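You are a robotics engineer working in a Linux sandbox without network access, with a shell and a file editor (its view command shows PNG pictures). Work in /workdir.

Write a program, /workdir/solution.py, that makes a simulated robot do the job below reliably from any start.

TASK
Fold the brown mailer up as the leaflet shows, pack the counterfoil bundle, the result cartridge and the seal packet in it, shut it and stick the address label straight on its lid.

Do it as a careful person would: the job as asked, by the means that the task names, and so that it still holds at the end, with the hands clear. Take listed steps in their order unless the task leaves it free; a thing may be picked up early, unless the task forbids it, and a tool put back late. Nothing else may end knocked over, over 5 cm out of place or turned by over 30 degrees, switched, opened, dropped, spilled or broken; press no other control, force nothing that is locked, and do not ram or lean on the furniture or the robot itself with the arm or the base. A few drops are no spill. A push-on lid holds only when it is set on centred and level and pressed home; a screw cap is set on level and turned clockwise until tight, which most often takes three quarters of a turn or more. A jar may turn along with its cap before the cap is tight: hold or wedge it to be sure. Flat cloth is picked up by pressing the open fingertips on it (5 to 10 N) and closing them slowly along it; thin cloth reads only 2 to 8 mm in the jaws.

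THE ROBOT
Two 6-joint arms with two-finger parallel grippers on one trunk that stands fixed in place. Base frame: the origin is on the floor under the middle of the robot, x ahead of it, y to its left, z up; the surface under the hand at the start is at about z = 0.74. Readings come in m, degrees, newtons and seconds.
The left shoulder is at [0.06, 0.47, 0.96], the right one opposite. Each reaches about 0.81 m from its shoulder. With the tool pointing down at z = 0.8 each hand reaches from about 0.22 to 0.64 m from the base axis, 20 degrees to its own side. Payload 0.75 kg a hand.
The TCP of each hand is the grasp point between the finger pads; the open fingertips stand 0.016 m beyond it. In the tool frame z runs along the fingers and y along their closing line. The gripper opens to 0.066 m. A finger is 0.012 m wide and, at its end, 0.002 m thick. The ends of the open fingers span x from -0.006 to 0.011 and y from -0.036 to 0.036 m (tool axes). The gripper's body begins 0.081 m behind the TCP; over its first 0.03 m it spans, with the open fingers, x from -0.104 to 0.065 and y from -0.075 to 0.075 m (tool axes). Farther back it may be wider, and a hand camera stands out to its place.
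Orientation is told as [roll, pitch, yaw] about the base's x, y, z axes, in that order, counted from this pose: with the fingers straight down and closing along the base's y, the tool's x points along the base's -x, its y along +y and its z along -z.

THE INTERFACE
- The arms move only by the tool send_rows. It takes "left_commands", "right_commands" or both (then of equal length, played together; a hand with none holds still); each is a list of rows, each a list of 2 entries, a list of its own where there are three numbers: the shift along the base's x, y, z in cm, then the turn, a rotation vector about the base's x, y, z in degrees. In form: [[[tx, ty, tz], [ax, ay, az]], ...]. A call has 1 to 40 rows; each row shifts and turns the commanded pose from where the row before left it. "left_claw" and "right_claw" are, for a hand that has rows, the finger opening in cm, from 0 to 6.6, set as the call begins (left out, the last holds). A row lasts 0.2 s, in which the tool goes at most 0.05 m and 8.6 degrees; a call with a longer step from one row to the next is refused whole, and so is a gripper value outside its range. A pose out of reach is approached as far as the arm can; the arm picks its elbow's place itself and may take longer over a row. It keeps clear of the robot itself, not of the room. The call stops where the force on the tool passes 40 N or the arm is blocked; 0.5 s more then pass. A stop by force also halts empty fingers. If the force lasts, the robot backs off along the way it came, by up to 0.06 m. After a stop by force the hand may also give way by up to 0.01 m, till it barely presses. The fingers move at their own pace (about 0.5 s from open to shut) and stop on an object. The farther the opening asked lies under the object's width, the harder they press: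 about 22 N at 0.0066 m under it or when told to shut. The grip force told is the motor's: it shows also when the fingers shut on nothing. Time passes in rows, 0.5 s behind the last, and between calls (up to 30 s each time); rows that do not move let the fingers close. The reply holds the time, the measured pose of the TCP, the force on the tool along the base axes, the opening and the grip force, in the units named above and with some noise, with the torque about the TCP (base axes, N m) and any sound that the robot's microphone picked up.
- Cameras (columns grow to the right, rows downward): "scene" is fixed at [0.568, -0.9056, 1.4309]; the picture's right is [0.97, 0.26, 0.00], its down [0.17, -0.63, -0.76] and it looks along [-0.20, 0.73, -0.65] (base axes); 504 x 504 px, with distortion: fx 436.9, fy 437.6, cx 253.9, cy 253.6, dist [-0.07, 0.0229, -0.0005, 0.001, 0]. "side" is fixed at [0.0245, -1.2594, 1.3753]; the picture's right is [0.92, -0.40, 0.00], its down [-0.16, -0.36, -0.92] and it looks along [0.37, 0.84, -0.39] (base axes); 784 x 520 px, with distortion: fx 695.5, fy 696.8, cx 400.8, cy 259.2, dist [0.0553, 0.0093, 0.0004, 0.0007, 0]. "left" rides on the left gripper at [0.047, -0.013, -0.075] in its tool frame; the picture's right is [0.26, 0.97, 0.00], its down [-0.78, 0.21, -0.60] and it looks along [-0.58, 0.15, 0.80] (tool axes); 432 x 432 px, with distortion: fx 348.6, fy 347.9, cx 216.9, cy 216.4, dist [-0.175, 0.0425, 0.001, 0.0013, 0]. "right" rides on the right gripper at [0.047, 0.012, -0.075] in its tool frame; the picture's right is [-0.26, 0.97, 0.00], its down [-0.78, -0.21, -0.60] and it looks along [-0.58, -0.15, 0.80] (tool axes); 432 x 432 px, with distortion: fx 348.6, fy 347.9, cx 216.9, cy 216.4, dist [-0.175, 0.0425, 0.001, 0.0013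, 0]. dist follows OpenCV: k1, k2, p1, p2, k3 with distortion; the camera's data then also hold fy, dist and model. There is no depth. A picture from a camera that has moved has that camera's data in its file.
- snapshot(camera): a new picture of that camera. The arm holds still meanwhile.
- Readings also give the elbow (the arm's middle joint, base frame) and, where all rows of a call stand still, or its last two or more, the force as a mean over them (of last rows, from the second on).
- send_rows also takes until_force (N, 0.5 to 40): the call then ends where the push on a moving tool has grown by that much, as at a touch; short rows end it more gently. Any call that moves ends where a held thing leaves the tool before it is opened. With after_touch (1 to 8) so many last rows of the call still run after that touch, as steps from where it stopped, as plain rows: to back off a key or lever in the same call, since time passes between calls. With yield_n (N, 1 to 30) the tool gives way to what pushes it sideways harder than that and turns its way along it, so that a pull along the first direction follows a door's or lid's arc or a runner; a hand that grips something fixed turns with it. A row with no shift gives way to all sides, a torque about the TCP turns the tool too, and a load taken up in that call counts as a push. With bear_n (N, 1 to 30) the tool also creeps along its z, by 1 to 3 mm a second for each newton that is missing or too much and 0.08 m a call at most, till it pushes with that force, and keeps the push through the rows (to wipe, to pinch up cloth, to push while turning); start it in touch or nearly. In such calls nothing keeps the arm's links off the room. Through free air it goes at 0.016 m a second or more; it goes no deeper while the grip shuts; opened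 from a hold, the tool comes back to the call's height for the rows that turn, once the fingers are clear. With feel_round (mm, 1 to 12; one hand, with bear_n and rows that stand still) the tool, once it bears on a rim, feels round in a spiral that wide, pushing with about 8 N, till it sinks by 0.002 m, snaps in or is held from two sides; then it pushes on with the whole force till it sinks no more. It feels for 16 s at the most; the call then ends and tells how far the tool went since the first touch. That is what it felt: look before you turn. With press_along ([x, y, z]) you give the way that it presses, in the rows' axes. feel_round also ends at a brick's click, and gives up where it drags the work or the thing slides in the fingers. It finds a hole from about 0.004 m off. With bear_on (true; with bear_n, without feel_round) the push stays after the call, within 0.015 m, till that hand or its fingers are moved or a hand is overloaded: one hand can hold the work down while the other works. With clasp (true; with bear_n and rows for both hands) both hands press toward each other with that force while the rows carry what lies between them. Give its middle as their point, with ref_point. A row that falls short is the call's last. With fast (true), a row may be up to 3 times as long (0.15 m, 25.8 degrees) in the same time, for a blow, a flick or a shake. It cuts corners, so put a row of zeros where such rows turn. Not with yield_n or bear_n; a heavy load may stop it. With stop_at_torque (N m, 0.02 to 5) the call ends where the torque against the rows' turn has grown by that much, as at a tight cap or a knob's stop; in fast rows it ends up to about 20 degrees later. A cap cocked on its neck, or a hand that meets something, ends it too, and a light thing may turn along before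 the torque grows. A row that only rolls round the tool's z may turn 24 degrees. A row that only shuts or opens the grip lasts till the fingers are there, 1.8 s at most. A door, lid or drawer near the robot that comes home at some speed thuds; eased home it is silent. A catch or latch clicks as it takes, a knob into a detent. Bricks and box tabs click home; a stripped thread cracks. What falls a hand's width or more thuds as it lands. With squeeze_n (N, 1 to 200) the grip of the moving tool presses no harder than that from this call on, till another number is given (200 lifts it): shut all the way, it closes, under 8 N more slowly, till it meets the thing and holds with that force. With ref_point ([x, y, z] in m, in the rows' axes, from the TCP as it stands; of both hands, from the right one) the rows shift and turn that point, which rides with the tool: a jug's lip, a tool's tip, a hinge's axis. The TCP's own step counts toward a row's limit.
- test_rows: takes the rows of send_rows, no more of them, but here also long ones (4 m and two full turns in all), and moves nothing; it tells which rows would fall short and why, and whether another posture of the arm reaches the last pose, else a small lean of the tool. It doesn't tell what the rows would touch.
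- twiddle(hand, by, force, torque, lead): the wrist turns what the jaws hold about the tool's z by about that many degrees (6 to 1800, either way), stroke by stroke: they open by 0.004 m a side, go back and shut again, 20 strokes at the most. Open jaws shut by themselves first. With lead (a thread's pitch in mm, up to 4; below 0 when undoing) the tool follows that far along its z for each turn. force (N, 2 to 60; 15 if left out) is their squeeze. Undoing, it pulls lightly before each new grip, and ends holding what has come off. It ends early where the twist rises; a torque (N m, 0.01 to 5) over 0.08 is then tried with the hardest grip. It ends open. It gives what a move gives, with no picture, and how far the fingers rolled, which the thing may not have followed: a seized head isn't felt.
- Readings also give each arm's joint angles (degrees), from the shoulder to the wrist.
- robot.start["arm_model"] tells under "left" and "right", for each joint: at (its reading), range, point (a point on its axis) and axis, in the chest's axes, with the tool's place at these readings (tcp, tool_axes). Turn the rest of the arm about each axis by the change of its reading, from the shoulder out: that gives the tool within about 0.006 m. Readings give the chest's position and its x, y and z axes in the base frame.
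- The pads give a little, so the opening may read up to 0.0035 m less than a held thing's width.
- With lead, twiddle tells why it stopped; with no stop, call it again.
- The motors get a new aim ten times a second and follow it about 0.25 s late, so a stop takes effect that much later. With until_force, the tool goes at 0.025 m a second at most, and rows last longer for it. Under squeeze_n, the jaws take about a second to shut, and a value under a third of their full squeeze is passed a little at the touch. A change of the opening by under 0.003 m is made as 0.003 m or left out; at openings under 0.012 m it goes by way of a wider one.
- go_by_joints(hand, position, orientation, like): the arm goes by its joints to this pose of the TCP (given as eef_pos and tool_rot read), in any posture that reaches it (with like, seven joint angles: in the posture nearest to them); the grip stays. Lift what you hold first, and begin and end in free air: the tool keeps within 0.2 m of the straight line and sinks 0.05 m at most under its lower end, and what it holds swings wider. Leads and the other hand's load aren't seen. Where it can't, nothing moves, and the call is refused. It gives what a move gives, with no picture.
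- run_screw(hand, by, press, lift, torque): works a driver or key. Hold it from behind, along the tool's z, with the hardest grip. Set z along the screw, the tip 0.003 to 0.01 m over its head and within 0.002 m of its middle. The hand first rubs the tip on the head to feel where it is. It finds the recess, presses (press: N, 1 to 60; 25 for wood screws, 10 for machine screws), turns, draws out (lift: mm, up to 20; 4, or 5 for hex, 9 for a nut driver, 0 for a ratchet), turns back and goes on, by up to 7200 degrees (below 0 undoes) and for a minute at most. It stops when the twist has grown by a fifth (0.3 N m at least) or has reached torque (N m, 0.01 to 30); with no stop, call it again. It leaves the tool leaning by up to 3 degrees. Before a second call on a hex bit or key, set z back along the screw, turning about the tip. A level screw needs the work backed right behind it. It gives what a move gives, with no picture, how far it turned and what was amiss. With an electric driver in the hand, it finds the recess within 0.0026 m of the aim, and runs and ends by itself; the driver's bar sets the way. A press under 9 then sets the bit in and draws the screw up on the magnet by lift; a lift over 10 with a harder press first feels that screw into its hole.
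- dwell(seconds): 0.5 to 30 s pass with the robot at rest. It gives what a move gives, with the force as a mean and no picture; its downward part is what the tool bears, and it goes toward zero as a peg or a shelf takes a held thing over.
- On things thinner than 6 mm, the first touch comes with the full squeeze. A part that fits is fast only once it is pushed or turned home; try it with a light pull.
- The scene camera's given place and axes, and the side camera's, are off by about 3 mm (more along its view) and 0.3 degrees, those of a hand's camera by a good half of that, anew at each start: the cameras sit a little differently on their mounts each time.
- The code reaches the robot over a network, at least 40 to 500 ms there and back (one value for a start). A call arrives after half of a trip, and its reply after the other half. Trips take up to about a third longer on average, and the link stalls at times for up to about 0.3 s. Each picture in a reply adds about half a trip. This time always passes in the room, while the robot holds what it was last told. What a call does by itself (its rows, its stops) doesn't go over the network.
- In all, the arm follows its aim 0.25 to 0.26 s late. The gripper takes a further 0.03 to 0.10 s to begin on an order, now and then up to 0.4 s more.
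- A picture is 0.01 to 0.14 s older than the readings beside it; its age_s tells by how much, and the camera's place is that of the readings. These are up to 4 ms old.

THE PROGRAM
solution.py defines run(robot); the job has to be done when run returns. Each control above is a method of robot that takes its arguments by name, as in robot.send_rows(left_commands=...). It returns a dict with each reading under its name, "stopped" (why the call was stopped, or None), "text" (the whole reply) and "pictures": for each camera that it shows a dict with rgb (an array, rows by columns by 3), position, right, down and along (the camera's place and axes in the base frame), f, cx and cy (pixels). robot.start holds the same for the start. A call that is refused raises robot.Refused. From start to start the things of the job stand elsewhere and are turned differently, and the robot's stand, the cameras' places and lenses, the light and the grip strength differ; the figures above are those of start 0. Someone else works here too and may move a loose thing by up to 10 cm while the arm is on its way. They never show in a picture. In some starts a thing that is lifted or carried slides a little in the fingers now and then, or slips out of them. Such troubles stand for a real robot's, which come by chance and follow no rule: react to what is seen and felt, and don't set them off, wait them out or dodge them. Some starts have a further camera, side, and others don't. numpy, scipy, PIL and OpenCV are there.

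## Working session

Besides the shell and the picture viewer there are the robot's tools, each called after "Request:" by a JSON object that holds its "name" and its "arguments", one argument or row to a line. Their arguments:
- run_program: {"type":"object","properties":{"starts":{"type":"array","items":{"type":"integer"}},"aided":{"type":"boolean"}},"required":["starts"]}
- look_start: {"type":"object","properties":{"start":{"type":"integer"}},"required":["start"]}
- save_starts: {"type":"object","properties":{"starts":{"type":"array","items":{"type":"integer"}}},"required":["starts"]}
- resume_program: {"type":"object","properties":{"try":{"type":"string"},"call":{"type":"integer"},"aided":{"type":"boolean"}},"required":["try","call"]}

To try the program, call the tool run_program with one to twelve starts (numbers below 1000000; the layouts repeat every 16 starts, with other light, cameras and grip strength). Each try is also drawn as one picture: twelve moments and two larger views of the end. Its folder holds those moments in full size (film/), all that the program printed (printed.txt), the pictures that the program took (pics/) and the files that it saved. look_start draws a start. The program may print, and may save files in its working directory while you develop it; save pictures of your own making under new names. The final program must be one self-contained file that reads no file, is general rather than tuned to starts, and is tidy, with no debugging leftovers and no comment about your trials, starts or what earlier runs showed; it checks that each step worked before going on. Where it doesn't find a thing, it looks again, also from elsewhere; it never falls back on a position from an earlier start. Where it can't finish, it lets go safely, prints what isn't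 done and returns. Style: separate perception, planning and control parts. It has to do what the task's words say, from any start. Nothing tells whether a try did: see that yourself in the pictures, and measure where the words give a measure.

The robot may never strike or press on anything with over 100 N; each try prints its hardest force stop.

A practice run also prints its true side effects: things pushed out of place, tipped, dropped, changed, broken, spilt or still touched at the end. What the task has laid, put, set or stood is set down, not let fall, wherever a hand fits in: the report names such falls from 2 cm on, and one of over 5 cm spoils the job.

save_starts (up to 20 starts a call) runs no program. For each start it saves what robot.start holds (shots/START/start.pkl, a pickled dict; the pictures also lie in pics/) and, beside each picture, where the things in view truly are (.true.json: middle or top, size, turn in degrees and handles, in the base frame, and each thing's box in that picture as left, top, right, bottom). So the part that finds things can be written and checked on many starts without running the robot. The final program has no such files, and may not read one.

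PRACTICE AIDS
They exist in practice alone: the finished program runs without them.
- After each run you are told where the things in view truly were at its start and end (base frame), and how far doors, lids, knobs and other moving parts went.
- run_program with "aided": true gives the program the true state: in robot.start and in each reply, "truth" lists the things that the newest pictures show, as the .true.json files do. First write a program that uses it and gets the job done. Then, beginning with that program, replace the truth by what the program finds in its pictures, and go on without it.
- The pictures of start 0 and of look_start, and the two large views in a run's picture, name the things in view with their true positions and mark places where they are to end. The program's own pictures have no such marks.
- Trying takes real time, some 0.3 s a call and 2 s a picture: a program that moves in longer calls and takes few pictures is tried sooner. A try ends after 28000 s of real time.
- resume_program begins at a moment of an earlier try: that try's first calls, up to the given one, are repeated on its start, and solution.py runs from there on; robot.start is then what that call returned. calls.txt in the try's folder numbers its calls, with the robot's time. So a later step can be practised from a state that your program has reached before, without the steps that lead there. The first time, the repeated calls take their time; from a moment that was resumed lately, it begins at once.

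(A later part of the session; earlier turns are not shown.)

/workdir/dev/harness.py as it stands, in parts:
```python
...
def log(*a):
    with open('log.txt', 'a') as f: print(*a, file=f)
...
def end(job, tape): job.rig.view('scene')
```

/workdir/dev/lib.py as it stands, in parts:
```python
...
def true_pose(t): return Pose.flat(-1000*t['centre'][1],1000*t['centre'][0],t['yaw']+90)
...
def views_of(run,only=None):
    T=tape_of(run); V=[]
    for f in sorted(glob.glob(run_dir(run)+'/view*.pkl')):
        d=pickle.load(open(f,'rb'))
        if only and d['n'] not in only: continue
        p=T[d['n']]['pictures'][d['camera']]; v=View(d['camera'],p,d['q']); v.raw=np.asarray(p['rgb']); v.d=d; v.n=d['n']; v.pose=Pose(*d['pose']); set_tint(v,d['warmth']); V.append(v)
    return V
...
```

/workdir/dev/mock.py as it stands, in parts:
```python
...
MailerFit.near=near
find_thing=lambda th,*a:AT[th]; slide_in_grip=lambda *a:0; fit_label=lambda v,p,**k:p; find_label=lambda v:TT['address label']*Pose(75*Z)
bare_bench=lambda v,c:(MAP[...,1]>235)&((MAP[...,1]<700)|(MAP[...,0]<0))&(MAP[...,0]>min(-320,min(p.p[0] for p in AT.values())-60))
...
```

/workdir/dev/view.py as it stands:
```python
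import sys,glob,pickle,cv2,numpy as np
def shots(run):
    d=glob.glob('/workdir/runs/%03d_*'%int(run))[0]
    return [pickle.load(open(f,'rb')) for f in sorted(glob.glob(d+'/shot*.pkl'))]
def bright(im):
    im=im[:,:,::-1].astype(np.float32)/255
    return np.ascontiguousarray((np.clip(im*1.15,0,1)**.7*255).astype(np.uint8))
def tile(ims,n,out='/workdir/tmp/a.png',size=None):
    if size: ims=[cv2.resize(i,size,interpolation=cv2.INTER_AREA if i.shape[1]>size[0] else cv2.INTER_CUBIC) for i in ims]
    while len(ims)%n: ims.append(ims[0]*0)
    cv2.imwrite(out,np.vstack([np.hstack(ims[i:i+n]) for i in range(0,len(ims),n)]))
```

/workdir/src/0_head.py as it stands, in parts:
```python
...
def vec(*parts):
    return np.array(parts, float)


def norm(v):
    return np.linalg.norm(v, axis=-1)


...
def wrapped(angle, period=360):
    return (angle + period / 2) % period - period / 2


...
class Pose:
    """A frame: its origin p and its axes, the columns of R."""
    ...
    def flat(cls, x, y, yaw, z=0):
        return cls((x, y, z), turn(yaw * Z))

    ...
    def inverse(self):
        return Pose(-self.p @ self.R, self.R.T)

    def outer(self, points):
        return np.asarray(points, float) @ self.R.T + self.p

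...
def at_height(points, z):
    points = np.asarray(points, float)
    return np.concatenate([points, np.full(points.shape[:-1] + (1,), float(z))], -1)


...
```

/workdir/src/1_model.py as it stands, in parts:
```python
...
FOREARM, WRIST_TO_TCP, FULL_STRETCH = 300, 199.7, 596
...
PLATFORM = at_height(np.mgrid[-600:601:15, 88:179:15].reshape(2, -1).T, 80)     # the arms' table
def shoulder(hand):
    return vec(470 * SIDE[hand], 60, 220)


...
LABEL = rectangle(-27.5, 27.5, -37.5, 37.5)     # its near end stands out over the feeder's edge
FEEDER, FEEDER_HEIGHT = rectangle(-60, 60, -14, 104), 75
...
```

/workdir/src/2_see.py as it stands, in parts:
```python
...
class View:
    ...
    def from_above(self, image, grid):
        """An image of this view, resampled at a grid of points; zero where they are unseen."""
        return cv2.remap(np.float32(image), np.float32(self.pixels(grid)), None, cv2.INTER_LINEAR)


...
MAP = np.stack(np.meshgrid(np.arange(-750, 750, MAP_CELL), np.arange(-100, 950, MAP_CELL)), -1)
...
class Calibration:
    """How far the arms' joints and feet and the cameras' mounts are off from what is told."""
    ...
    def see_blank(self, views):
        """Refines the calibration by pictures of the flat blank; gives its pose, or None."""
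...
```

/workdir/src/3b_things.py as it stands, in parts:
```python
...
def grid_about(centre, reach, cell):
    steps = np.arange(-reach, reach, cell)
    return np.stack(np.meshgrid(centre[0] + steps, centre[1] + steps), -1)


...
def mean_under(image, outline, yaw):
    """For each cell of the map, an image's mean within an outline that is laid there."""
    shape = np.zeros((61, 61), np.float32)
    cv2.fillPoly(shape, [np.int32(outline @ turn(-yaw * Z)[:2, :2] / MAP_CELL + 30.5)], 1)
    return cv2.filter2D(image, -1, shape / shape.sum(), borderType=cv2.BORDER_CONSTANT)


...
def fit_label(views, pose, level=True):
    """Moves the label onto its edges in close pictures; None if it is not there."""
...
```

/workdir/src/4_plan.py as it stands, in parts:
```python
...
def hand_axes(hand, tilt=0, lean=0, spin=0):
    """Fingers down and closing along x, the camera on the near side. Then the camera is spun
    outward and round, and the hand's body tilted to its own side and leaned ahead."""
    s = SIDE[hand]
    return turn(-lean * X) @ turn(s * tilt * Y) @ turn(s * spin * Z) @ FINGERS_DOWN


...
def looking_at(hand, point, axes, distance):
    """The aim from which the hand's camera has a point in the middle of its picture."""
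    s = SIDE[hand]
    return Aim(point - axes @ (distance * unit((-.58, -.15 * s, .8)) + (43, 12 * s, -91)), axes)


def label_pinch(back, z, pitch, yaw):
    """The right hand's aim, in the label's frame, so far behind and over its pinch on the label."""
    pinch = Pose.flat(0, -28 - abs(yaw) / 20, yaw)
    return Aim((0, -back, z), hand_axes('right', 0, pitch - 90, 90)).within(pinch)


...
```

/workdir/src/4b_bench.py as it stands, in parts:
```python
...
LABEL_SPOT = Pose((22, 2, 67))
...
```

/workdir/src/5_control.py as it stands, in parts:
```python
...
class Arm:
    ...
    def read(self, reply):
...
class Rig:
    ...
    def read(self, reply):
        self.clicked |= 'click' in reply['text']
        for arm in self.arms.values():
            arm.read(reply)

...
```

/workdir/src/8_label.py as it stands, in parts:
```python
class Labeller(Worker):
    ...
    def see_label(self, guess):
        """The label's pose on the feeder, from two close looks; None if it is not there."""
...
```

View /workdir/tmp/a.png

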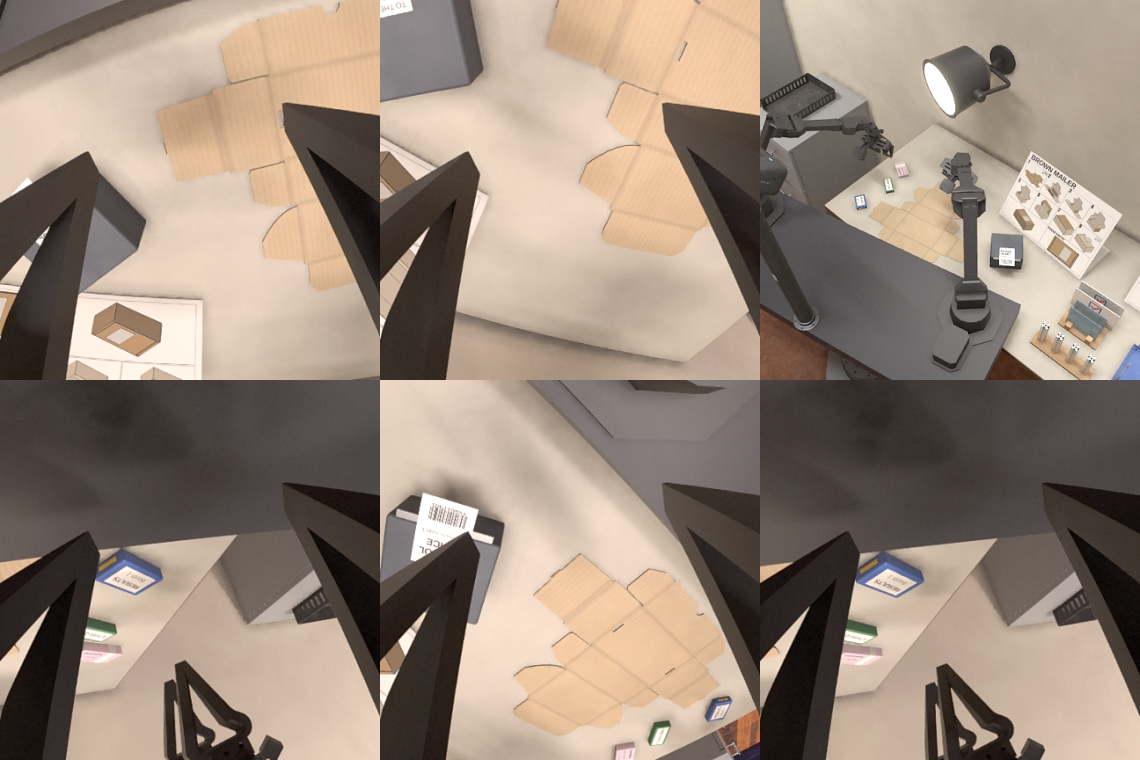

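```bash
cd /workdir && ./ed 3b <<'E'
def find_label(views):
    """The label's rough pose, as a light patch on the feeder's dark top; or None."""
=====
def find_label(views, ruled_out):
    """The label's rough pose, as a light patch on the feeder's dark top; or None."""
#####
    k, row, column = np.unravel_index(total.argmax(), total.shape)
=====
    total *= (norm(MAP - shoulder('right')[:2]) < FULL_STRETCH) & (MAP[..., 1] > PLATFORM[:, 1].max())
    for pose in ruled_out:
        total *= (norm(MAP - pose.p[:2]) > 50) | (abs(wrapped(yaws - pose.yaw)) > 60)[:, None, None]
    k, row, column = np.unravel_index(total.argmax(), total.shape)
#####
    return pose if np.mean((fall > .012) & (abs(off) < 2.5)) > .5 else None
=====
    edged = np.mean((fall > .012) & (abs(off) < 2.5))
    inside = pose.outer(at_height(grid_about((0, 0), 22, 1), 0))
    printed = max(np.mean(view.from_above(image - np.log(30 + view.rgb[..., 2]), inside) > .2)
                  for view, image in zip(views, images))
    print(round(edged,2), round(printed,2),end='; ')
    return pose if edged > .5 and printed > .08 else None
E
cat > tmp/t.py <<'E'
exec(open('/workdir/dev/lib.py').read())
for d in sorted(glob.glob('runs/08[56]*')+glob.glob('runs/078*')):
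    L=open(d+'/log.txt').read(); V=views_of(d[5:],range(40)); tr=true_pose(V[-1].d['truth']['address label'])
    c=Calibration(); S=V[:17]
    for v in S: v.pose=v.told
    out=[]
    for k in range(3):
        g=find_label(S[1:4:2]+S[-1:],out)
        if g: out.append(g)
    print(d[5:],int(norm(tr.p[:2]-(470,60))),[(int(norm(g.p[:2]-tr.p[:2])),int(wrapped(g.yaw-tr.yaw))) for g in out],end=' ')
    C=[v for v in V[17:] if v.n<34 and v.camera=='right']; print(len(C),end=' ')
    fit_label(C[:1],Pose.flat(-201,229,90,75)) if '56' in d else fit_label(C,out[0]); print()
for d in pickle.load(open('tmp/lab.pkl','rb')):
    fit_label([d['held']],d['tips']*label_pinch(0,0,-5,d['yaw']).inverse(),False); fit_label([d['last']],d['place']*LABEL_SPOT)
E
python3 tmp/t.py
```

```text
078_start20 485 [(10, -1)] 2 0.99 0.22; 
078_start24 281 [(181, -148), (116, 117), (586, 162)] 2 0.09 0.0; 
078_start29 494 [(17, 3), (17, 68), (15, -72)] 2 1.0 0.29; 
078_start30 437 [(3, -9), (18, -74), (146, -159)] 2 0.78 0.27; 
078_start31 436 [(23, 2), (272, -123), (166, 132)] 2 0.92 0.22; 
078_start35 388 [(16, -6), (207, -126), (192, -176)] 2 0.89 0.15; 
078_start43 575 [(13, 2), (10, -68), (280, -88)] 2 0.97 0.31; 
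078_start44 455 [(40, 5), (51, 70)] 2 0.14 0.13; 
085_start32 343 [(9, 0), (12, -65), (206, 155)] 2 0.96 0.26; 
085_start33 233 [(144, -107), (533, -157), (151, 108)] 2 0.18 0.0; 
085_start36 485 [(14, -11), (12, -76)] 2 1.0 0.21; 
085_start39 202 [(14, 0), (12, -114), (181, -160)] 2 0.67 0.3; 
085_start40 281 [(561, 157), (6, 2), (146, 162)] 2 0.12 0.0; 
085_start45 494 [(24, -2), (294, -92), (196, -77)] 2 0.54 0.2; 
085_start46 437 [(8, -9), (18, -74), (171, 111)] 2 0.69 0.26; 
085_start54 325 [(10, -62), (374, 163), (1, 3)] 2 0.0 0.0; 
086_start32 343 [(9, 0), (12, -65), (206, 155)] 2 0.96 0.26; 
086_start34 365 [(21, 1), (128, -49), (117, 166)] 2 0.3 0.17; 
086_start36 485 [(14, -11), (12, -76)] 2 0.99 0.22; 
086_start37 422 [(14, 5), (19, 75)] 2 0.97 0.26; 
086_start41 497 [(11, 0)] 2 0.96 0.19; 
086_start42 357 [(25, -2), (223, -162), (226, -97)] 2 0.59 0.15; 
086_start49 233 [(178, 158), (5, 3), (408, 118)] 2 0.17 0.0; 
086_start56 282 [(180, 47), (598, 127), (212, -148)] 2 0.42 0.13; 
0.89 0.13; 1.0 0.17; 0.93 0.23; 1.0 0.21; 0.94 0.29; 1.0 0.26; 0.94 0.27; 1.0 0.25; 0.94 0.26; 1.0 0.26; 0.88 0.21; 1.0 0.21; 0.88 0.16; 1.0 0.18; 0.7 0.11; 1.0 0.21; 0.9 0.17; 1.0 0.26; 0.91 0.19; 1.0 0.24; 0.95 0.19; 1.0 0.28; 
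```

```bash
cd /workdir && ./ed 3b <<'E'
        blue = cv2.morphologyEx(view.rgb[..., 2], cv2.MORPH_CLOSE, np.ones((5, 5)))
.....
    total *= (norm(MAP - shoulder
=====
        paper = cv2.morphologyEx(view.rgb[..., 2], cv2.MORPH_CLOSE, np.ones((5, 5)))
        level, ink = (view.from_above(image, at_height(MAP, FEEDER_HEIGHT))
                      for image in (paper / np.median(paper[view.lit]), 1 - view.rgb[..., 2] / paper))
        signs = ((np.interp(level, (.6, 1.4), (-1, 1)), .85 * LABEL),
                 (np.interp(ink, (.04, .15), (0, 2.5)), .7 * LABEL),
                 (np.interp(level, (.15, .3, .7, .95), (0, 1, 1, -1)), beside))
        total += np.array([np.min([mean_under(*sign, yaw) for sign in signs], 0).clip(0)**2 for yaw in yaws])
    total *= (norm(MAP - shoulder
#####
    return cv2.filter2D(image, -1,
=====
    return cv2.filter2D(np.float32(image), -1,
#####
as a light patch on the
=====
as a printed light patch on the
#####
    return Pose.flat(*MAP[row, column], yaws[k], FEEDER_HEIGHT) if
=====
    global SC; SC=total.max()
    return Pose.flat(*MAP[row, column], yaws[k], FEEDER_HEIGHT) if
E
cat > tmp/mk.py <<'E'
exec(open('/workdir/dev/lib.py').read())
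D={}
for d in sorted(glob.glob('runs/08[56]*')+glob.glob('runs/07[28]*')):
    V=views_of(d[5:],range(40)); tr=true_pose(V[-1].d['truth']['address label'])
    c=Calibration(); S=V[:17]
    for v in S: v.pose=v.told
    c.see_blank(S); D[d[5:]]=S[1:6:2]+S[-1:],[v for v in V[17:] if v.n<34 and v.camera=='right'],tr
pickle.dump(D,open('tmp/labs.pkl','wb'))
E
python3 tmp/mk.py
cat > tmp/t.py <<'E'
exec(open('/workdir/dev/lib.py').read())
for n,(S,C,tr) in pickle.load(open('tmp/labs.pkl','rb')).items():
    print(n[:3]+n[9:],end=' ')
    for W in (S[:2]+S[3:],S[3:]):
        g=find_label(W,[]); print('%.2f'%SC,g and (int(norm(g.p[:2]-tr.p[:2])),int(wrapped(g.yaw-tr.yaw))),end=' ')
        find_label(W,[tr*Pose.flat(0,0,a) for a in (0,120,240)]); print('next %.2f |'%SC,end=' ')
    g=find_label(S[:2]+S[3:],[]); g and fit_label(C,g); print()
E
python3 tmp/t.py
```

```text
07217 0.30 None next 0.20 | 0.30 None next 0.20 | 
07218 1.02 (5, 1) next 0.25 | 0.34 (10, 26) next 0.25 | 0.85 0.22; 
07221 1.09 (5, 0) next 0.17 | 0.17 None next 0.17 | 0.88 0.29; 
07222 0.40 (370, 88) next 0.40 | 0.40 (370, 88) next 0.40 | 0.31 0.0; 
07225 0.95 (5, 5) next 0.15 | 0.40 (11, -75) next 0.15 | 1.0 0.3; 
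07226 1.59 (3, 3) next 0.30 | 0.41 (9, 68) next 0.30 | 0.85 0.24; 
07227 1.29 (7, 12) next 0.13 | 0.13 None next 0.13 | 0.99 0.24; 
07228 0.81 (2, 0) next 0.09 | 0.23 None next 0.09 | 0.97 0.26; 
07820 1.17 (7, -1) next 0.22 | 0.33 (22, -1) next 0.22 | 0.99 0.22; 
07824 0.14 None next 0.14 | 0.14 None next 0.14 | 
07829 2.55 (5, 3) next 0.17 | 0.81 (5, 3) next 0.17 | 1.0 0.29; 
07830 2.08 (2, -9) next 0.07 | 0.86 (3, -9) next 0.07 | 0.78 0.27; 
07831 0.92 (3, 7) next 0.27 | 0.50 (8, 122) next 0.27 | 0.92 0.22; 
07835 0.61 (2, -6) next 0.30 | 0.32 (45, 94) next 0.30 | 0.89 0.15; 
07843 2.06 (3, 2) next 0.13 | 0.41 (3, -3) next 0.13 | 0.97 0.31; 
07844 0.65 (2, -5) next 0.05 | 0.24 None next 0.05 | 0.97 0.17; 
08532 1.33 (5, 0) next 0.09 | 0.40 (9, -80) next 0.09 | 0.96 0.26; 
08533 0.35 (2, 3) next 0.19 | 0.23 None next 0.19 | 0.97 0.27; 
08536 0.56 (11, -16) next 0.16 | 0.36 (13, -76) next 0.16 | 1.0 0.21; 
08539 1.03 (2, -5) next 0.45 | 0.56 (8, -150) next 0.45 | 0.67 0.3; 
08540 0.44 (1, 2) next 0.13 | 0.44 (1, 2) next 0.13 | 0.39 0.18; 
08545 0.98 (10, 3) next 0.38 | 0.38 (431, 113) next 0.38 | 0.89 0.22; 
08546 1.95 (6, -4) next 0.13 | 0.78 (2, -9) next 0.13 | 0.69 0.26; 
08554 0.50 (10, -72) next 0.17 | 0.50 (10, -72) next 0.17 | 0.0 0.0; 
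08632 1.33 (5, 0) next 0.09 | 0.40 (9, -80) next 0.09 | 0.96 0.26; 
08634 1.91 (5, 1) next 0.23 | 0.40 (28, 41) next 0.23 | 0.98 0.29; 
08636 0.64 (8, 9) next 0.16 | 0.37 (13, -76) next 0.16 | 0.99 0.22; 
08637 1.02 (4, 5) next 0.07 | 0.21 None next 0.07 | 0.97 0.26; 
08641 0.22 None next 0.08 | 0.11 None next 0.08 | 
08642 0.31 (62, 133) next 0.31 | 0.31 (62, 133) next 0.31 | 0.09 0.0; 
08649 0.36 (2, 3) next 0.10 | 0.10 None next 0.10 | 0.97 0.26; 
08656 0.13 None next 0.13 | 0.09 None next 0.09 | 
```

```bash
cd /workdir && cat > tmp/t2.py <<'E'
exec(open('/workdir/dev/lib.py').read())
ims=[]
for n,(S,C,tr) in list(pickle.load(open('tmp/labs.pkl','rb')).items())[::1]:
    tr=tr*Pose(75*Z); o=[]
    for v in (S[3],C[0]):
        paper = cv2.morphologyEx(v.rgb[..., 2], cv2.MORPH_CLOSE, np.ones((5, 5))); m=np.median(paper[v.lit])
        g=lambda im,x0,x1,y0,y1:v.from_above(im,tr.outer(at_height(np.stack(np.meshgrid(np.arange(x0,x1),np.arange(y0,y1)),-1),0)))
        o+=[np.median(g(paper/m,-22,22,-30,30)),np.median(g(paper/m,-50,50,48,95)),np.median(g(1-v.rgb[...,2]/paper,-19,19,-26,26))]
    print(n[:3]+n[9:],np.round(o[:3],2),end=' ' if len(ims)%3<2 else '\n')
    ims.append(np.uint8(S[3].from_above(S[3].raw[...,::-1],tr.outer(at_height(grid_about((0,30),75,1),0)))))
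tile(ims,8)
E
python3 tmp/t2.py
```

```text
07217 [2.27 0.81 0.06] 07218 [2.05 0.44 0.02] 07221 [2.17 0.91 0.06]
07222 [2.23 0.9  0.09] 07225 [2.19 0.78 0.06] 07226 [2.19 0.78 0.09]
07227 [2.11 0.89 0.04] 07228 [2.11 0.83 0.04] 07820 [1.8  0.78 0.08]
07824 [2.03 0.78 0.04] 07829 [1.79 0.51 0.06] 07830 [1.72 0.43 0.08]
07831 [2.16 0.86 0.08] 07835 [2.05 0.77 0.06] 07843 [1.89 0.74 0.07]
07844 [2.02 0.76 0.07] 08532 [1.96 0.8  0.05] 08533 [2.23 0.8  0.06]
08536 [1.88 0.82 0.03] 08539 [2.13 0.41 0.07] 08540 [1.91 0.71 0.05]
08545 [1.09 0.62 0.06] 08546 [1.74 0.46 0.08] 08554 [1.93 0.76 0.07]
08632 [1.95 0.8  0.05] 08634 [1.87 0.61 0.02] 08636 [1.87 0.82 0.03]
08637 [2.24 0.91 0.06] 08641 [2.21 0.98 0.02] 08642 [2.25 0.88 0.09]
08649 [2.23 0.84 0.04] 08656 [2.02 0.8  0.05] 
```

View /workdir/tmp/a.png

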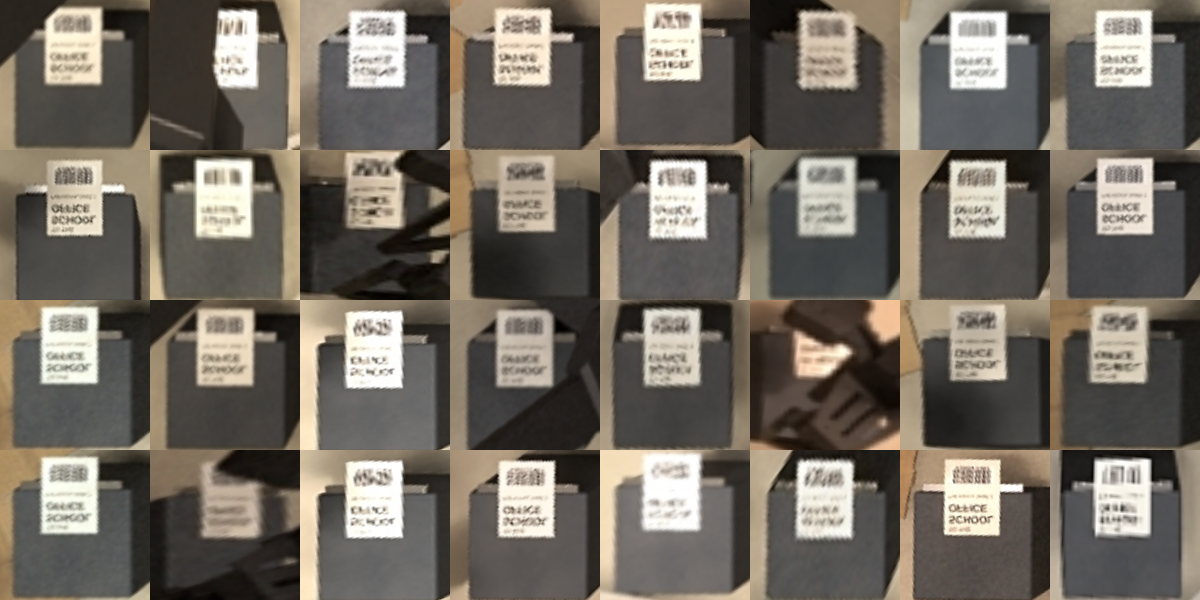

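```bash
cd /workdir && sed -i 's/m=np.median(paper\[v.lit\])/m=np.percentile(paper,88)/; s/np.round(o\[:3\],2)/np.round(o[:2]+o[3:5],2)/; s/%3<2/%4<3/' tmp/t2.py && python3 tmp/t2.py; ./ed 3b <<'E'
paper / np.median(paper[view.lit])
=====
paper / np.percentile(paper, 88)
#####
np.interp(level, (.6, 1.4), (-1, 1))
=====
np.interp(level, (.4, 1), (-1, 1))
#####
np.interp(ink, (.04, .15), (0, 2.5))
=====
np.interp(ink, (.02, .08), (0, 2.5))
#####
(.15, .3, .7, .95), (0, 1, 1, -1)
=====
(.1, .22, .55, .8), (0, 1, 1, -1)
E
sed -i 's/    g=find_label(S\[:2\]+S\[3:\],\[\]); g and fit_label(C,g); print()/    print()/' tmp/t.py; python3 tmp/t.py | paste - -
```

```text
07217 [1.55 0.56 0.   0.  ] 07218 [1.36 0.3  0.96 0.4 ] 07221 [1.42 0.6  1.17 0.48] 07222 [1.46 0.59 0.   0.  ]
07225 [1.62 0.57 1.08 0.4 ] 07226 [1.61 0.58 1.06 0.38] 07227 [1.41 0.59 1.28 0.47] 07228 [1.5  0.59 1.12 0.43]
07820 [1.39 0.6  1.07 0.38] 07824 [1.43 0.55 0.09 0.59] 07829 [1.37 0.39 1.22 0.44] 07830 [1.34 0.33 1.26 0.39]
07831 [1.54 0.61 1.14 0.39] 07835 [1.57 0.59 1.1  0.41] 07843 [1.48 0.58 1.29 0.47] 07844 [1.5  0.56 1.15 0.4 ]
08532 [1.37 0.56 1.2  0.47] 08533 [1.54 0.55 1.29 0.46] 08536 [1.3  0.56 1.15 0.41] 08539 [1.41 0.27 1.2  0.47]
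08540 [1.46 0.54 0.   0.  ] 08545 [0.73 0.42 1.1  0.44] 08546 [1.24 0.33 1.3  0.43] 08554 [1.43 0.56 0.   0.  ]
08632 [1.36 0.56 1.19 0.47] 08634 [1.39 0.45 1.04 0.37] 08636 [1.29 0.56 1.17 0.41] 08637 [1.41 0.57 1.15 0.46]
08641 [1.36 0.6  1.   0.43] 08642 [1.81 0.71 1.01 0.38] 08649 [1.48 0.56 1.41 0.5 ] 08656 [1.48 0.58 0.   0.  ]
07217 1.06 (3, 3) next 0.43 | 0.61 (3, 3) next 0.43 | 	07218 2.23 (6, 1) next 0.43 | 0.60 (10, 21) next 0.38 | 
07221 1.66 (4, 0) next 0.27 | 0.51 (9, -70) next 0.27 | 	07222 0.57 (5, -2) next 0.40 | 0.49 (1, -2) next 0.40 | 
07225 1.31 (6, -5) next 0.25 | 0.63 (6, -65) next 0.21 | 	07226 2.06 (3, 3) next 0.39 | 0.63 (11, 63) next 0.39 | 
07227 1.90 (3, 2) next 0.24 | 0.44 (7, -3) next 0.23 | 	07228 1.16 (3, -5) next 0.24 | 0.54 (10, -70) next 0.12 | 
07820 2.04 (7, -1) next 0.37 | 0.50 (17, -6) next 0.33 | 	07824 0.57 (1, 2) next 0.29 | 0.57 (1, 2) next 0.19 | 
07829 2.28 (5, 3) next 0.27 | 0.86 (5, 3) next 0.27 | 	07830 2.03 (6, 1) next 0.17 | 0.89 (2, -9) next 0.17 | 
07831 1.60 (3, 2) next 0.31 | 0.63 (4, 132) next 0.29 | 	07835 1.66 (2, -6) next 0.45 | 0.47 (49, 84) next 0.45 | 
07843 2.06 (3, -3) next 0.19 | 0.51 (3, -3) next 0.19 | 	07844 1.40 (3, -5) next 0.26 | 0.65 (3, -5) next 0.13 | 
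08532 2.27 (5, 0) next 0.14 | 0.80 (5, -5) next 0.14 | 	08533 1.03 (3, 3) next 0.27 | 0.62 (8, 3) next 0.27 | 
08536 1.81 (2, 4) next 0.33 | 0.68 (7, -71) next 0.22 | 	08539 1.69 (2, -5) next 0.51 | 0.87 (2, -5) next 0.51 | 
08540 0.66 (1, 2) next 0.29 | 0.66 (1, 2) next 0.20 | 	08545 1.28 (10, -2) next 0.43 | 0.43 (426, 108) next 0.43 | 
08546 2.14 (6, -4) next 0.18 | 0.91 (2, -9) next 0.17 | 	08554 0.89 (6, -2) next 0.37 | 0.81 (6, -2) next 0.27 | 
08632 2.26 (5, 0) next 0.14 | 0.81 (5, -5) next 0.14 | 	08634 2.34 (5, 1) next 0.32 | 0.58 (20, 31) next 0.30 | 
08636 1.82 (2, 4) next 0.30 | 0.67 (7, -71) next 0.22 | 	08637 1.93 (5, 0) next 0.15 | 0.59 (4, -70) next 0.15 | 
08641 0.74 (4, -5) next 0.18 | 0.49 (1, -80) next 0.18 | 	08642 0.97 (6, -2) next 0.42 | 0.42 (213, 133) next 0.42 | 
08649 1.10 (5, 3) next 0.16 | 0.67 (5, 3) next 0.16 | 	08656 0.30 None next 0.25 | 0.30 None next 0.19 | 
```

```bash
cd /workdir && ./ed 3b <<'E'
    yaws, total = np.arange(0, 360, 5), 0
=====
    near = (norm(MAP - shoulder('right')[:2]) < FULL_STRETCH) & (MAP[..., 1] > PLATFORM[:, 1].max())
    yaws, total = np.arange(0, 360, 5), 0
#####
                      for image in (paper / np.percentile(paper, 88), 1 - view.rgb[..., 2] / paper))
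=====
                      for image in (paper, 1 - view.rgb[..., 2] / paper))
        level /= np.percentile(level[near & (level > 0)], 85)
#####
    total *= (norm(MAP - shoulder('right')[:2]) < FULL_STRETCH) & (MAP[..., 1] > PLATFORM[:, 1].max())
=====
    total *= near
E
python3 tmp/t.py | paste - - -| sed 's/next/n/g'
```

```text
07217 1.25 (3, 3) n 0.37 | 0.80 (3, 3) n 0.37 | 	07218 2.20 (6, 1) n 0.42 | 0.58 (10, 21) n 0.37 | 	07221 1.63 (4, 0) n 0.28 | 0.53 (9, -70) n 0.28 | 
07222 0.86 (5, -2) n 0.36 | 0.77 (5, -2) n 0.33 | 	07225 1.31 (6, -5) n 0.25 | 0.63 (6, -65) n 0.21 | 	07226 2.21 (3, 3) n 0.36 | 0.69 (11, 58) n 0.36 | 
07227 1.84 (3, 2) n 0.25 | 0.54 (7, -3) n 0.25 | 	07228 0.98 (3, -5) n 0.21 | 0.49 (10, -70) n 0.12 | 	07820 1.43 (7, -1) n 0.34 | 0.34 (164, 154) n 0.34 | 
07824 0.85 (4, 2) n 0.39 | 0.85 (4, 2) n 0.23 | 	07829 2.13 (5, 3) n 0.28 | 0.86 (5, 3) n 0.28 | 	07830 1.87 (6, -4) n 0.17 | 0.89 (2, -9) n 0.17 | 
07831 1.85 (3, 2) n 0.31 | 0.67 (4, 122) n 0.28 | 	07835 1.89 (2, -6) n 0.41 | 0.57 (2, -6) n 0.41 | 	07843 1.95 (3, -3) n 0.19 | 0.56 (3, -3) n 0.19 | 
07844 1.13 (3, -5) n 0.24 | 0.43 (3, -5) n 0.17 | 	08532 2.01 (5, 0) n 0.16 | 0.81 (5, -5) n 0.14 | 	08533 1.17 (3, 3) n 0.27 | 0.75 (8, 3) n 0.27 | 
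08536 1.76 (2, 4) n 0.32 | 0.84 (2, -1) n 0.28 | 	08539 1.80 (2, 0) n 0.52 | 0.96 (2, -5) n 0.52 | 	08540 0.83 (1, 2) n 0.31 | 0.83 (1, 2) n 0.19 | 
08545 1.18 (10, -2) n 0.46 | 0.46 (426, 108) n 0.46 | 	08546 2.11 (6, -4) n 0.20 | 0.92 (2, -9) n 0.19 | 	08554 1.00 (6, -2) n 0.38 | 0.91 (6, -2) n 0.27 | 
08632 1.96 (5, 0) n 0.14 | 0.81 (5, -5) n 0.14 | 	08634 2.35 (5, 1) n 0.38 | 0.59 (20, 31) n 0.34 | 	08636 1.78 (2, 4) n 0.31 | 0.84 (2, -1) n 0.28 | 
08637 1.80 (5, 0) n 0.15 | 0.58 (4, -70) n 0.15 | 	08641 0.85 (4, -5) n 0.23 | 0.50 (1, -70) n 0.23 | 	08642 1.58 (6, -2) n 0.37 | 0.69 (3, 3) n 0.37 | 
08649 1.14 (5, 3) n 0.16 | 0.71 (5, 3) n 0.16 | 	08656 0.81 (2, 2) n 0.37 | 0.81 (2, 2) n 0.21 | 	
```

```bash
cd /workdir && ./ed 3b <<'E'
    global SC; SC=total.max()
    return Pose.flat(*MAP[row, column], yaws[k], FEEDER_HEIGHT) if total.max() > .3 else None
=====
    return Pose.flat(*MAP[row, column], yaws[k], FEEDER_HEIGHT) if total.max() > .5 else None
#####
    print(round(edged,2), round(printed,2),end='; ')
    return pose if edged > .5 and printed > .08 else None
=====
    return pose if edged > .5 and printed > .06 else None
#####
def find_label(views, ruled_out):
=====
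def find_label(views, doubted):
#####
    for pose in ruled_out:
        total *= (norm(MAP - pose.p[:2]) > 50) | (abs(wrapped(yaws - pose.yaw)) > 60)[:, None, None]
=====
    for pose in doubted:
        total /= 1 + (norm(MAP - pose.p[:2]) < 50) * (abs(wrapped(yaws - pose.yaw)) < 30)[:, None, None]
E
./ed 8 <<'E'
        for x, y, spin in ((380, 450, 0), (330, 300, 60), (300, 550, 30), (450, 380, -20), (350, 430, 90)):
            look = looking_at('right', vec(x, y, 40), hand_axes('right', 0, 10, spin), 380)
            if (guess := views and find_label(views)) and (label := self.see_label(guess)):
                return label
=====
        doubted = []
        for x, y, spin in ((380, 450, 0), (330, 300, 60), (300, 550, 30), (450, 380, -20), (350, 430, 90)):
            if guess := views and find_label(views, doubted):
                if label := self.see_label(guess):
                    return label
                doubted.append(guess)
            look = looking_at('right', vec(x, y, 40), hand_axes('right', 0, 10, spin), 380)
E
sed -i 's/find_label=lambda v:/find_label=lambda v,d:/' dev/mock.py; ./build x4; python3 dev/mock.py 8 3 0; for r in 32 49 36 34 37 41 42; do echo "== $r"; grep -e '!!' -e 'EXC' runs/086_start$r/log.txt | cut -c1-170; grep -A200 '== address' runs/086_start$r/log.txt | grep fit_label | sed 's/np.float64//; s/.. fit_label//' | tr -d '\n'; echo; done
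```

```text
mock 534 calls 1043 s ['0,402,0', '0,372,0']
== 32
   !! ['heard: click']
   !! ['heard: click']
   !! ['stopped in row 4 (right hand): the held thing left the tool; the commanded pose is now the measured one']
   !! ['stopped in row 3 (right hand): the held thing left the tool; the commanded pose is now the measured one']
    [0.3, 0.5, (-0.1)]    [2.1, -0.5, (-0.8)]    [-0.6, 1.2, (-1.6)]
== 49
   !! ['heard: click']
   !! ['heard: click']
    [-0.0, 0.3, (-0.0)]    [2.6, -1.1, (-1.4)]    [0.3, 0.7, (-1.7)]
== 36
   !! ['heard: click']
   !! ['heard: click']
    [0.4, 0.3, (0.1)]    [1.3, -2.0, (0.3)]    [2.8, 2.2, (-0.0)]
== 34
   !! ['heard: click']
   !! ['heard: click']
    [-0.2, 0.9, (-0.2)]    [-0.8, -1.1, (-0.6)]    [2.6, 2.5, (0.3)]
== 37
   !! ['heard: click']
   !! ['heard: click']
    [0.0, -1.6, (-0.1)]    [0.4, -1.0, (0.5)]    [-0.3, 3.3, (-0.5)]
== 41
   !! ['heard: click']
   !! ['heard: click']
    [0.7, 0.1, (-0.3)]    [-0.1, -0.9, (-0.3)]    [1.0, 3.7, (-1.6)]
== 42
   !! ['heard: click']
   !! ['heard: click']
   !! ['stopped in row 2 (right hand): the held thing left the tool; the commanded pose is now the measured one']
    [-0.1, 0.1, (0.0)]    [-0.6, -2.4, (-1.7)]    [0.6, 1.1, (0.3)]
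```

```bash
cd /workdir && grep -H "Stopped (" runs/0[6-8]*/log.txt | grep -v EXC | sed 's/runs.//; s/.log.txt: *!! Stopped//; s/; the commanded pose is now the measured one//' | cut -c1-190 | tail -20; for d in runs/07[28]* runs/08[56]*; do echo -n "${d:5} slides: "; grep slide_in_grip $d/log.txt | awk '{printf "%s ", $3}'; echo -n " finds: "; grep -c find_thing $d/log.txt; done | paste - -
```

```text
078_start29 ('stopped in row 11 (right hand): the force on the tool passed its limit at 40 N (the readings are from after the stop)',) ['fold_side', 'roll_side', 'go', 'move', 'move']
079_start24 ('stopped in row 2 (right hand): the force on the tool passed its limit at 40 N (the readings are from after the stop)',) ['fold_side', 'seat_tab', 'go', 'move', 'move']
082_start30 ('stopped in row 3 (right hand): the force on the tool passed its limit at 40 N (the readings are from after the stop)',) ['fold_side', 'seat_tab', 'go', 'move', 'move']
085_start32 ('a move fell short',) ['set_out', 'slide_to', 'drag_pressed', 'move', 'send']
085_start54 ('stopped in row 10 (left hand): the held thing left the tool',) ['insist', 'park', 'carry', 'put_down', 'move']
072_start17 slides: -2.0 1.0 0.0 0.5 -1.0  finds: 16	072_start18 slides: 2.0 -5.0 2.0 2.5 2.5 2.0  finds: 15
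072_start21 slides: -1.0 -1.0 None  finds: 9	072_start22 slides: -1.0 3.5 1.5 1.5 0.0 0.0  finds: 17
072_start25 slides: -1.0 -3.0 1.0 -1.0 1.0  finds: 13	072_start26 slides: -0.5 1.5 1.5 1.0  finds: 11
072_start27 slides: 0.5 0.5 1.0 -1.0  finds: 11	072_start28 slides: 2.5 0.5 -1.0  finds: 12
078_start20 slides:  finds: 3	078_start24 slides: 3.0 -2.0 3.0  finds: 18
078_start29 slides: 1.0  finds: 5	078_start30 slides:  finds: 8
078_start31 slides: 2.0 1.0 1.0  finds: 9	078_start35 slides: 0.5 -1.0 -1.0 0.0  finds: 11
078_start43 slides: 1.0 1.0 -1.0 -1.0  finds: 11	078_start44 slides: 2.5 1.0 0.5  finds: 9
085_start32 slides: 1.5 -4.0  finds: 7	085_start33 slides: 0.5 2.0 2.0 1.5 -1.5  finds: 13
085_start36 slides:  finds: 14	085_start39 slides: -3.0 3.0 3.5 1.5 0.5  finds: 13
085_start40 slides: 2.0 2.0 0.5 1.5 -1.5 3.0  finds: 15	085_start45 slides: 3.0 1.0 0.5  finds: 9
085_start46 slides: 1.5 0.5 2.0  finds: 9	085_start54 slides: -0.5 -0.5 -3.0 3.5 1.5 1.5  finds: 18
086_start32 slides: 1.0 -0.5 2.5 2.0 0.0  finds: 13	086_start34 slides: 2.0 -5.0 6.0 2.5 2.0 1.0  finds: 15
086_start36 slides: 2.0 2.0 3.0  finds: 10	086_start37 slides: 1.0 0.0 -0.5  finds: 9
086_start41 slides: -2.5 -2.0 2.5 1.0 -0.5  finds: 17	086_start42 slides: 1.0 3.5 2.0 2.5  finds: 11
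086_start49 slides: 2.0 0.0 2.0 -1.5 -1.5  finds: 13	086_start56 slides: 0.5 0.0  finds: 7
```

```bash
cd /workdir && W=130 ./st 086_start41 make_room set_out | grep -v put_down | tail -16; W=130 ./st 085_start54 make_room set_out | grep -A9 -B1 Stopped; cat src/3_track.py | sed -n 1,101p | head -0; ./build; awk 'length>100' solution.py | wc -l; awk 'length>110' solution.py | wc -l; awk 'length>120' solution.py | wc -l; python3 -m pyflakes solution.py 2>&1 | head; python3 - <<'E'
import ast,re
s=open('/workdir/solution.py').read(); t=ast.parse(s)
names=set()
for n in ast.walk(t):
    if isinstance(n,(ast.FunctionDef,ast.ClassDef)): names.add(n.name)
    if isinstance(n,ast.Name) and isinstance(n.ctx,ast.Store): names.add(n.id)
    if isinstance(n,ast.Attribute) and isinstance(n.ctx,ast.Store): names.add(n.attr)
    if isinstance(n,ast.alias): names.add(n.asname or n.name)
print([n for n in names if len(re.findall(r'\b'+n+r'\b',s))<2])
for f in ast.walk(t):
    if isinstance(f,ast.FunctionDef):
        st={n.id for n in ast.walk(f) if isinstance(n,ast.Name) and isinstance(n.ctx,ast.Store)}|{a.arg for a in f.args.args}; ld={n.id for n in ast.walk(f) if isinstance(n,ast.Name) and isinstance(n.ctx,ast.Load)}
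        if st-ld-{'_','self','cls'}: print(f.name,st-ld-{'_','self'})
E
```

```text
   .. find_thing ('seal p', '-151,544,58')
   .. find_thing ('counte', '-172,333,15')
   .. fit_label [-2.5, 0.8, np.float64(-4.6)]
shift [-1.5 -4.4  0. ] [16] blank 102,345,30 things ['-261,636,71', '-151,544,58', '-172,333,15'] label 418,551,-10 route ['0,402,
33 travel |R 345,-95,132 e3,0,0 F2,5,-1 w66 | box=102,345,30
   .. find_thing ('counte', '-168,329,15')
37 travel |L -240,131,34 e-1,2,0 F1,0,2 w66 | cb=-182,400,8,105,0
   .. find_thing ('counte', None)
   .. find_thing ('counte', '-172,401,15')
   .. find_thing ('counte', '-182,392,15')
   .. find_thing ('counte', '-182,393,15')
   .. slide_in_grip -2.5
   .. find_thing ('seal p', '-154,544,58')
   .. find_thing ('seal p', '-154,544,59')
   .. slide_in_grip -2.0
== set_out at call 65
   !! ['stopped in row 10 (left hand): the held thing left the tool; the commanded pose is now the measured one']
   !! Stopped ('stopped in row 10 (left hand): the held thing left the tool; the commanded pose is now the measured one',) ['insis
   .. find_thing ('result', '-177,528,-31')
   .. find_thing ('result', '-180,526,-30')
   .. find_thing ('result', '-180,526,-30')
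73 put_down |L -461,71,31 e-3,-2,-1 F-1,-12,1 w43 | rc=-191,567,38,74,0
   .. slide_in_grip -0.5
75 put_down |L -461,71,2 e-3,-1,-1 F0,3,2 w43 | rc=-191,567,10,75,0
76 release |L -461,69,-1 e-3,-3,-4 F-2,-10,2 w51 | rc=-191,567,8,75,0
   .. find_thing ('counte', '-137,334,67')
   .. find_thing ('counte', '-134,332,67')
77
17
3
python3.13: No module named pyflakes
['run', '__mul__']
```

```bash
cd /workdir && sed -n 1,32p src/0_head.py; grep -n '#' solution.py | grep -v -e '# ---' | cut -c1-150; grep -n -i -E "print|open\(|trial|start [0-9]|earlier|debug" solution.py | grep -v -e footprint -e printed | cut -c1-140
```

```text
"""Fold the brown mailer, pack the three things, shut it and stick the address label on its lid.

Lengths are in mm, angles in degrees and forces in N. Places are given in the bench frame: x to
the robot's right, y ahead of it, z up from the bench top. The mailer's own frame has its origin
under the middle of its base, x toward its right side and y toward its lid.
"""
import re
from collections import namedtuple
from contextlib import suppress
from copy import copy
from itertools import product

import cv2
import numpy as np
from scipy.ndimage import (distance_transform_edt, gaussian_filter, gaussian_filter1d,
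                           gaussian_gradient_magnitude, map_coordinates, maximum_filter)
from scipy.spatial.transform import Rotation


class Failure(Exception):
    """A step could not be done."""


# --------------------------------------------------------------------------------------------
# Geometry
# --------------------------------------------------------------------------------------------

X, Y, Z = np.eye(3)
ZERO = np.zeros(3)


def vec(*parts):
25:# Geometry
144:# Models: the arms and the mailer
149:ROBOT = Pose.flat(0, 0, 90, -740)           # the robot's base frame
152:TIPS = Pose((4, 0, 16))                     # midway between the fingertips, seen from the TCP
156:PLATFORM = at_height(np.mgrid[-600:601:15, 88:179:15].reshape(2, -1).T, 80)     # the arms' table
209:Panel = namedtuple('Panel', 'parent hinge out outline')  # as it lies in the flat blank
253:Thing = namedtuple('Thing', 'name size tint least_light')   # its looks against the bench top's
259:LABEL = rectangle(-27.5, 27.5, -37.5, 37.5)     # its near end stands out over the feeder's edge
269:# Perception: pictures and edges
272:CARD_WARMTH = .305      # by how much the card's log(red / blue) exceeds the bench top's
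365:# Perception: the flat blank, and the arms' calibration on it
371:Sighting = namedtuple('Sighting', 'view pose weight')   # a camera's pose in the blank's frame
535:# Perception: the mailer at any stage of folding, by its outline
636:# Perception: the things to pack, the label and the bare bench
776:# Planning: hand orientations and fingertip paths
854:# Planning: where on the bench to fold, and where to put things that are in the way
1015:# Control: moving the fingertips along paths, with pushes
1018:JOINT_STIFFNESS = np.radians(vec(150, 275, 227, 60, 116, 60)) * 1000    # N mm a degree
1020:ROW_LIMITS = vec(4.9, 8.5)                  # cm and degrees
1254:# The job
1261:CURLING = (     # the fold between a side's walls, the finger's place on the inner one, tilt, slack
1264:SEATING = (     # the squeeze on a rolled side, and the push down on it
2279:        print('The mailer is folded, packed, shut and labelled.')
2281:        print(f'Gave up because {trouble}. Not done:', ', '.join(name for _, name in steps))
```

```bash
cd /workdir && cp -r src tmp/src_before_wrap && cat > dev/wrap.py <<'E'
import glob,ast,io,tokenize
W=100
for f in sorted(glob.glob('/workdir/src/*.py')):
    s=open(f).read(); d0=ast.dump(ast.parse(s)); skip=set()
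    while True:
        L=s.split('\n'); long=[i for i,l in enumerate(L) if len(l)>W and l not in skip]
        if not long: break
        i=long[0]; stack=[]; C=[]; prev=None; fs=0
        for t in tokenize.generate_tokens(io.StringIO(s).readline):
            name=tokenize.tok_name[t.type]
            if t.start[0]==i+1 and stack and not fs and prev.end[0]==i+1 and name not in('NL','COMMENT'):
                k=None
                if prev.string==',' and t.string not in ')]}' and not stack[-1][2]: k=1
                elif t.string in('for',): k=0
                elif t.string in('if','else','and','or'): k=1.5
                elif t.string in '+-*/&|' and t.string and L[i][t.start[1]-1]==' ' and L[i][t.end[1]]==' ': k=2 if t.string in '+-&|' else 3.5
                if k is not None:
                    col=stack[-1][1]; a=L[i][:t.start[1]].rstrip(); b=' '*col+L[i][t.start[1]:]
                    if len(a)<=W and len(b)<=W: C.append((len(stack)*3+k+abs(len(a)-88)/40,a,b))
            if name=='FSTRING_START': fs+=1
            if name=='FSTRING_END': fs-=1
            if t.type==tokenize.OP and not fs:
                if t.string in '([{': stack.append([t.start[0],t.end[1],0])
                elif t.string in ')]}': stack.pop()
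            if stack and t.string in('for','lambda'): stack[-1][2]=1
            if stack and t.string in('in',':'): stack[-1][2]=0
            prev=t
        if C: _,a,b=min(C); L[i:i+1]=[a,b]; s='\n'.join(L); (len(b)-len(b.lstrip())>56 or len(b.strip())<8) and print('UGLY',f[13:16],a.strip(),'//',b.strip())
        else: skip.add(L[i]); print('MANUAL',f[13:16],L[i].strip())
    assert ast.dump(ast.parse(s))==d0
    if __import__('sys').argv[1:]: open(f,'w').write(s)
E
python3 dev/wrap.py
```

```text
MANUAL 2_s """Positive on card, lit or shaded, negative on other lit things, and nothing in the dark."""
UGLY 3b_ count, patches = cv2.connectedComponents(cv2.morphologyEx(np.uint8(seen), cv2.MORPH_CLOSE, // disc))
UGLY 3b_ total /= 1 + (norm(MAP - pose.p[:2]) < 50) * (abs(wrapped(yaws - pose.yaw)) < 30)[:, None, // None]
UGLY 4b_ ON_BLANK = at_height(mirrored([(0, 165), (95, 165), (110, 85), (150, 15), (108, -82), (45, -95)]), // 0)
UGLY 4b_ return Aim(spot + height * Z, hand_axes(arm.hand, tilt)).within(frame).shifted(ZERO, // push)
UGLY 4b_ return arm.trouble(path(*choice)) + (tilt / 30)**2 - (SIDE[arm.hand] * x // - .7 * abs(y - 10)) / 25
UGLY 4b_ leans, goals = ((-15, -19), [goal]) if box else ((0, -15, 15, -30, 30), // [goal, goal * HALF_TURN])
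UGLY 4b_ for hand, tilt, lean, *ends in product(SIDE, (0, 8, -8), leans, [start, start * HALF_TURN], // goals):
UGLY 6_j straight = arm.trouble([arm.aim, goal]) < np.inf and abs(arm.reach(goal) // - arm.aim_q)[3] < 100
MANUAL 6_j if norm(goal.p - self.place.p) < tolerance and abs(wrapped(goal.yaw - self.place.yaw)) < tolerance / 3:
UGLY 6_j self.go(hand, [under(a, a / 11, FULL_OPENING) for a in (7, 14, 21, 28, *range(35, 86, 10))], // step=6)
UGLY 6_j self.go(hand, [inner_finger(x, z, 38, FULL_OPENING) for x, z in ((90, 85), (38, 80))], // step=8)
UGLY 6_j self.go(hand, [inner_finger(235, 130, 30, 16), inner_finger(235, 50, 30, 16), poke(20)], // 16)
MANUAL 6_j """The aim with the near finger so far out from a wing's hinge and before the lid's middle."""
UGLY 6_j self.go(hand, [behind(a, 0, 4) for a in np.linspace(self.angles['tuck flap'], most, 9)], // step=7)
MANUAL 6_j """Brings the lid down by the fold of its tuck flap, which is bent to pass the front wall."""
UGLY 6_j near, across = poses['tuck flap'].outer((5 * SIDE[hand], 252, -1.5)), turn(-lean // * X) @ Y
```

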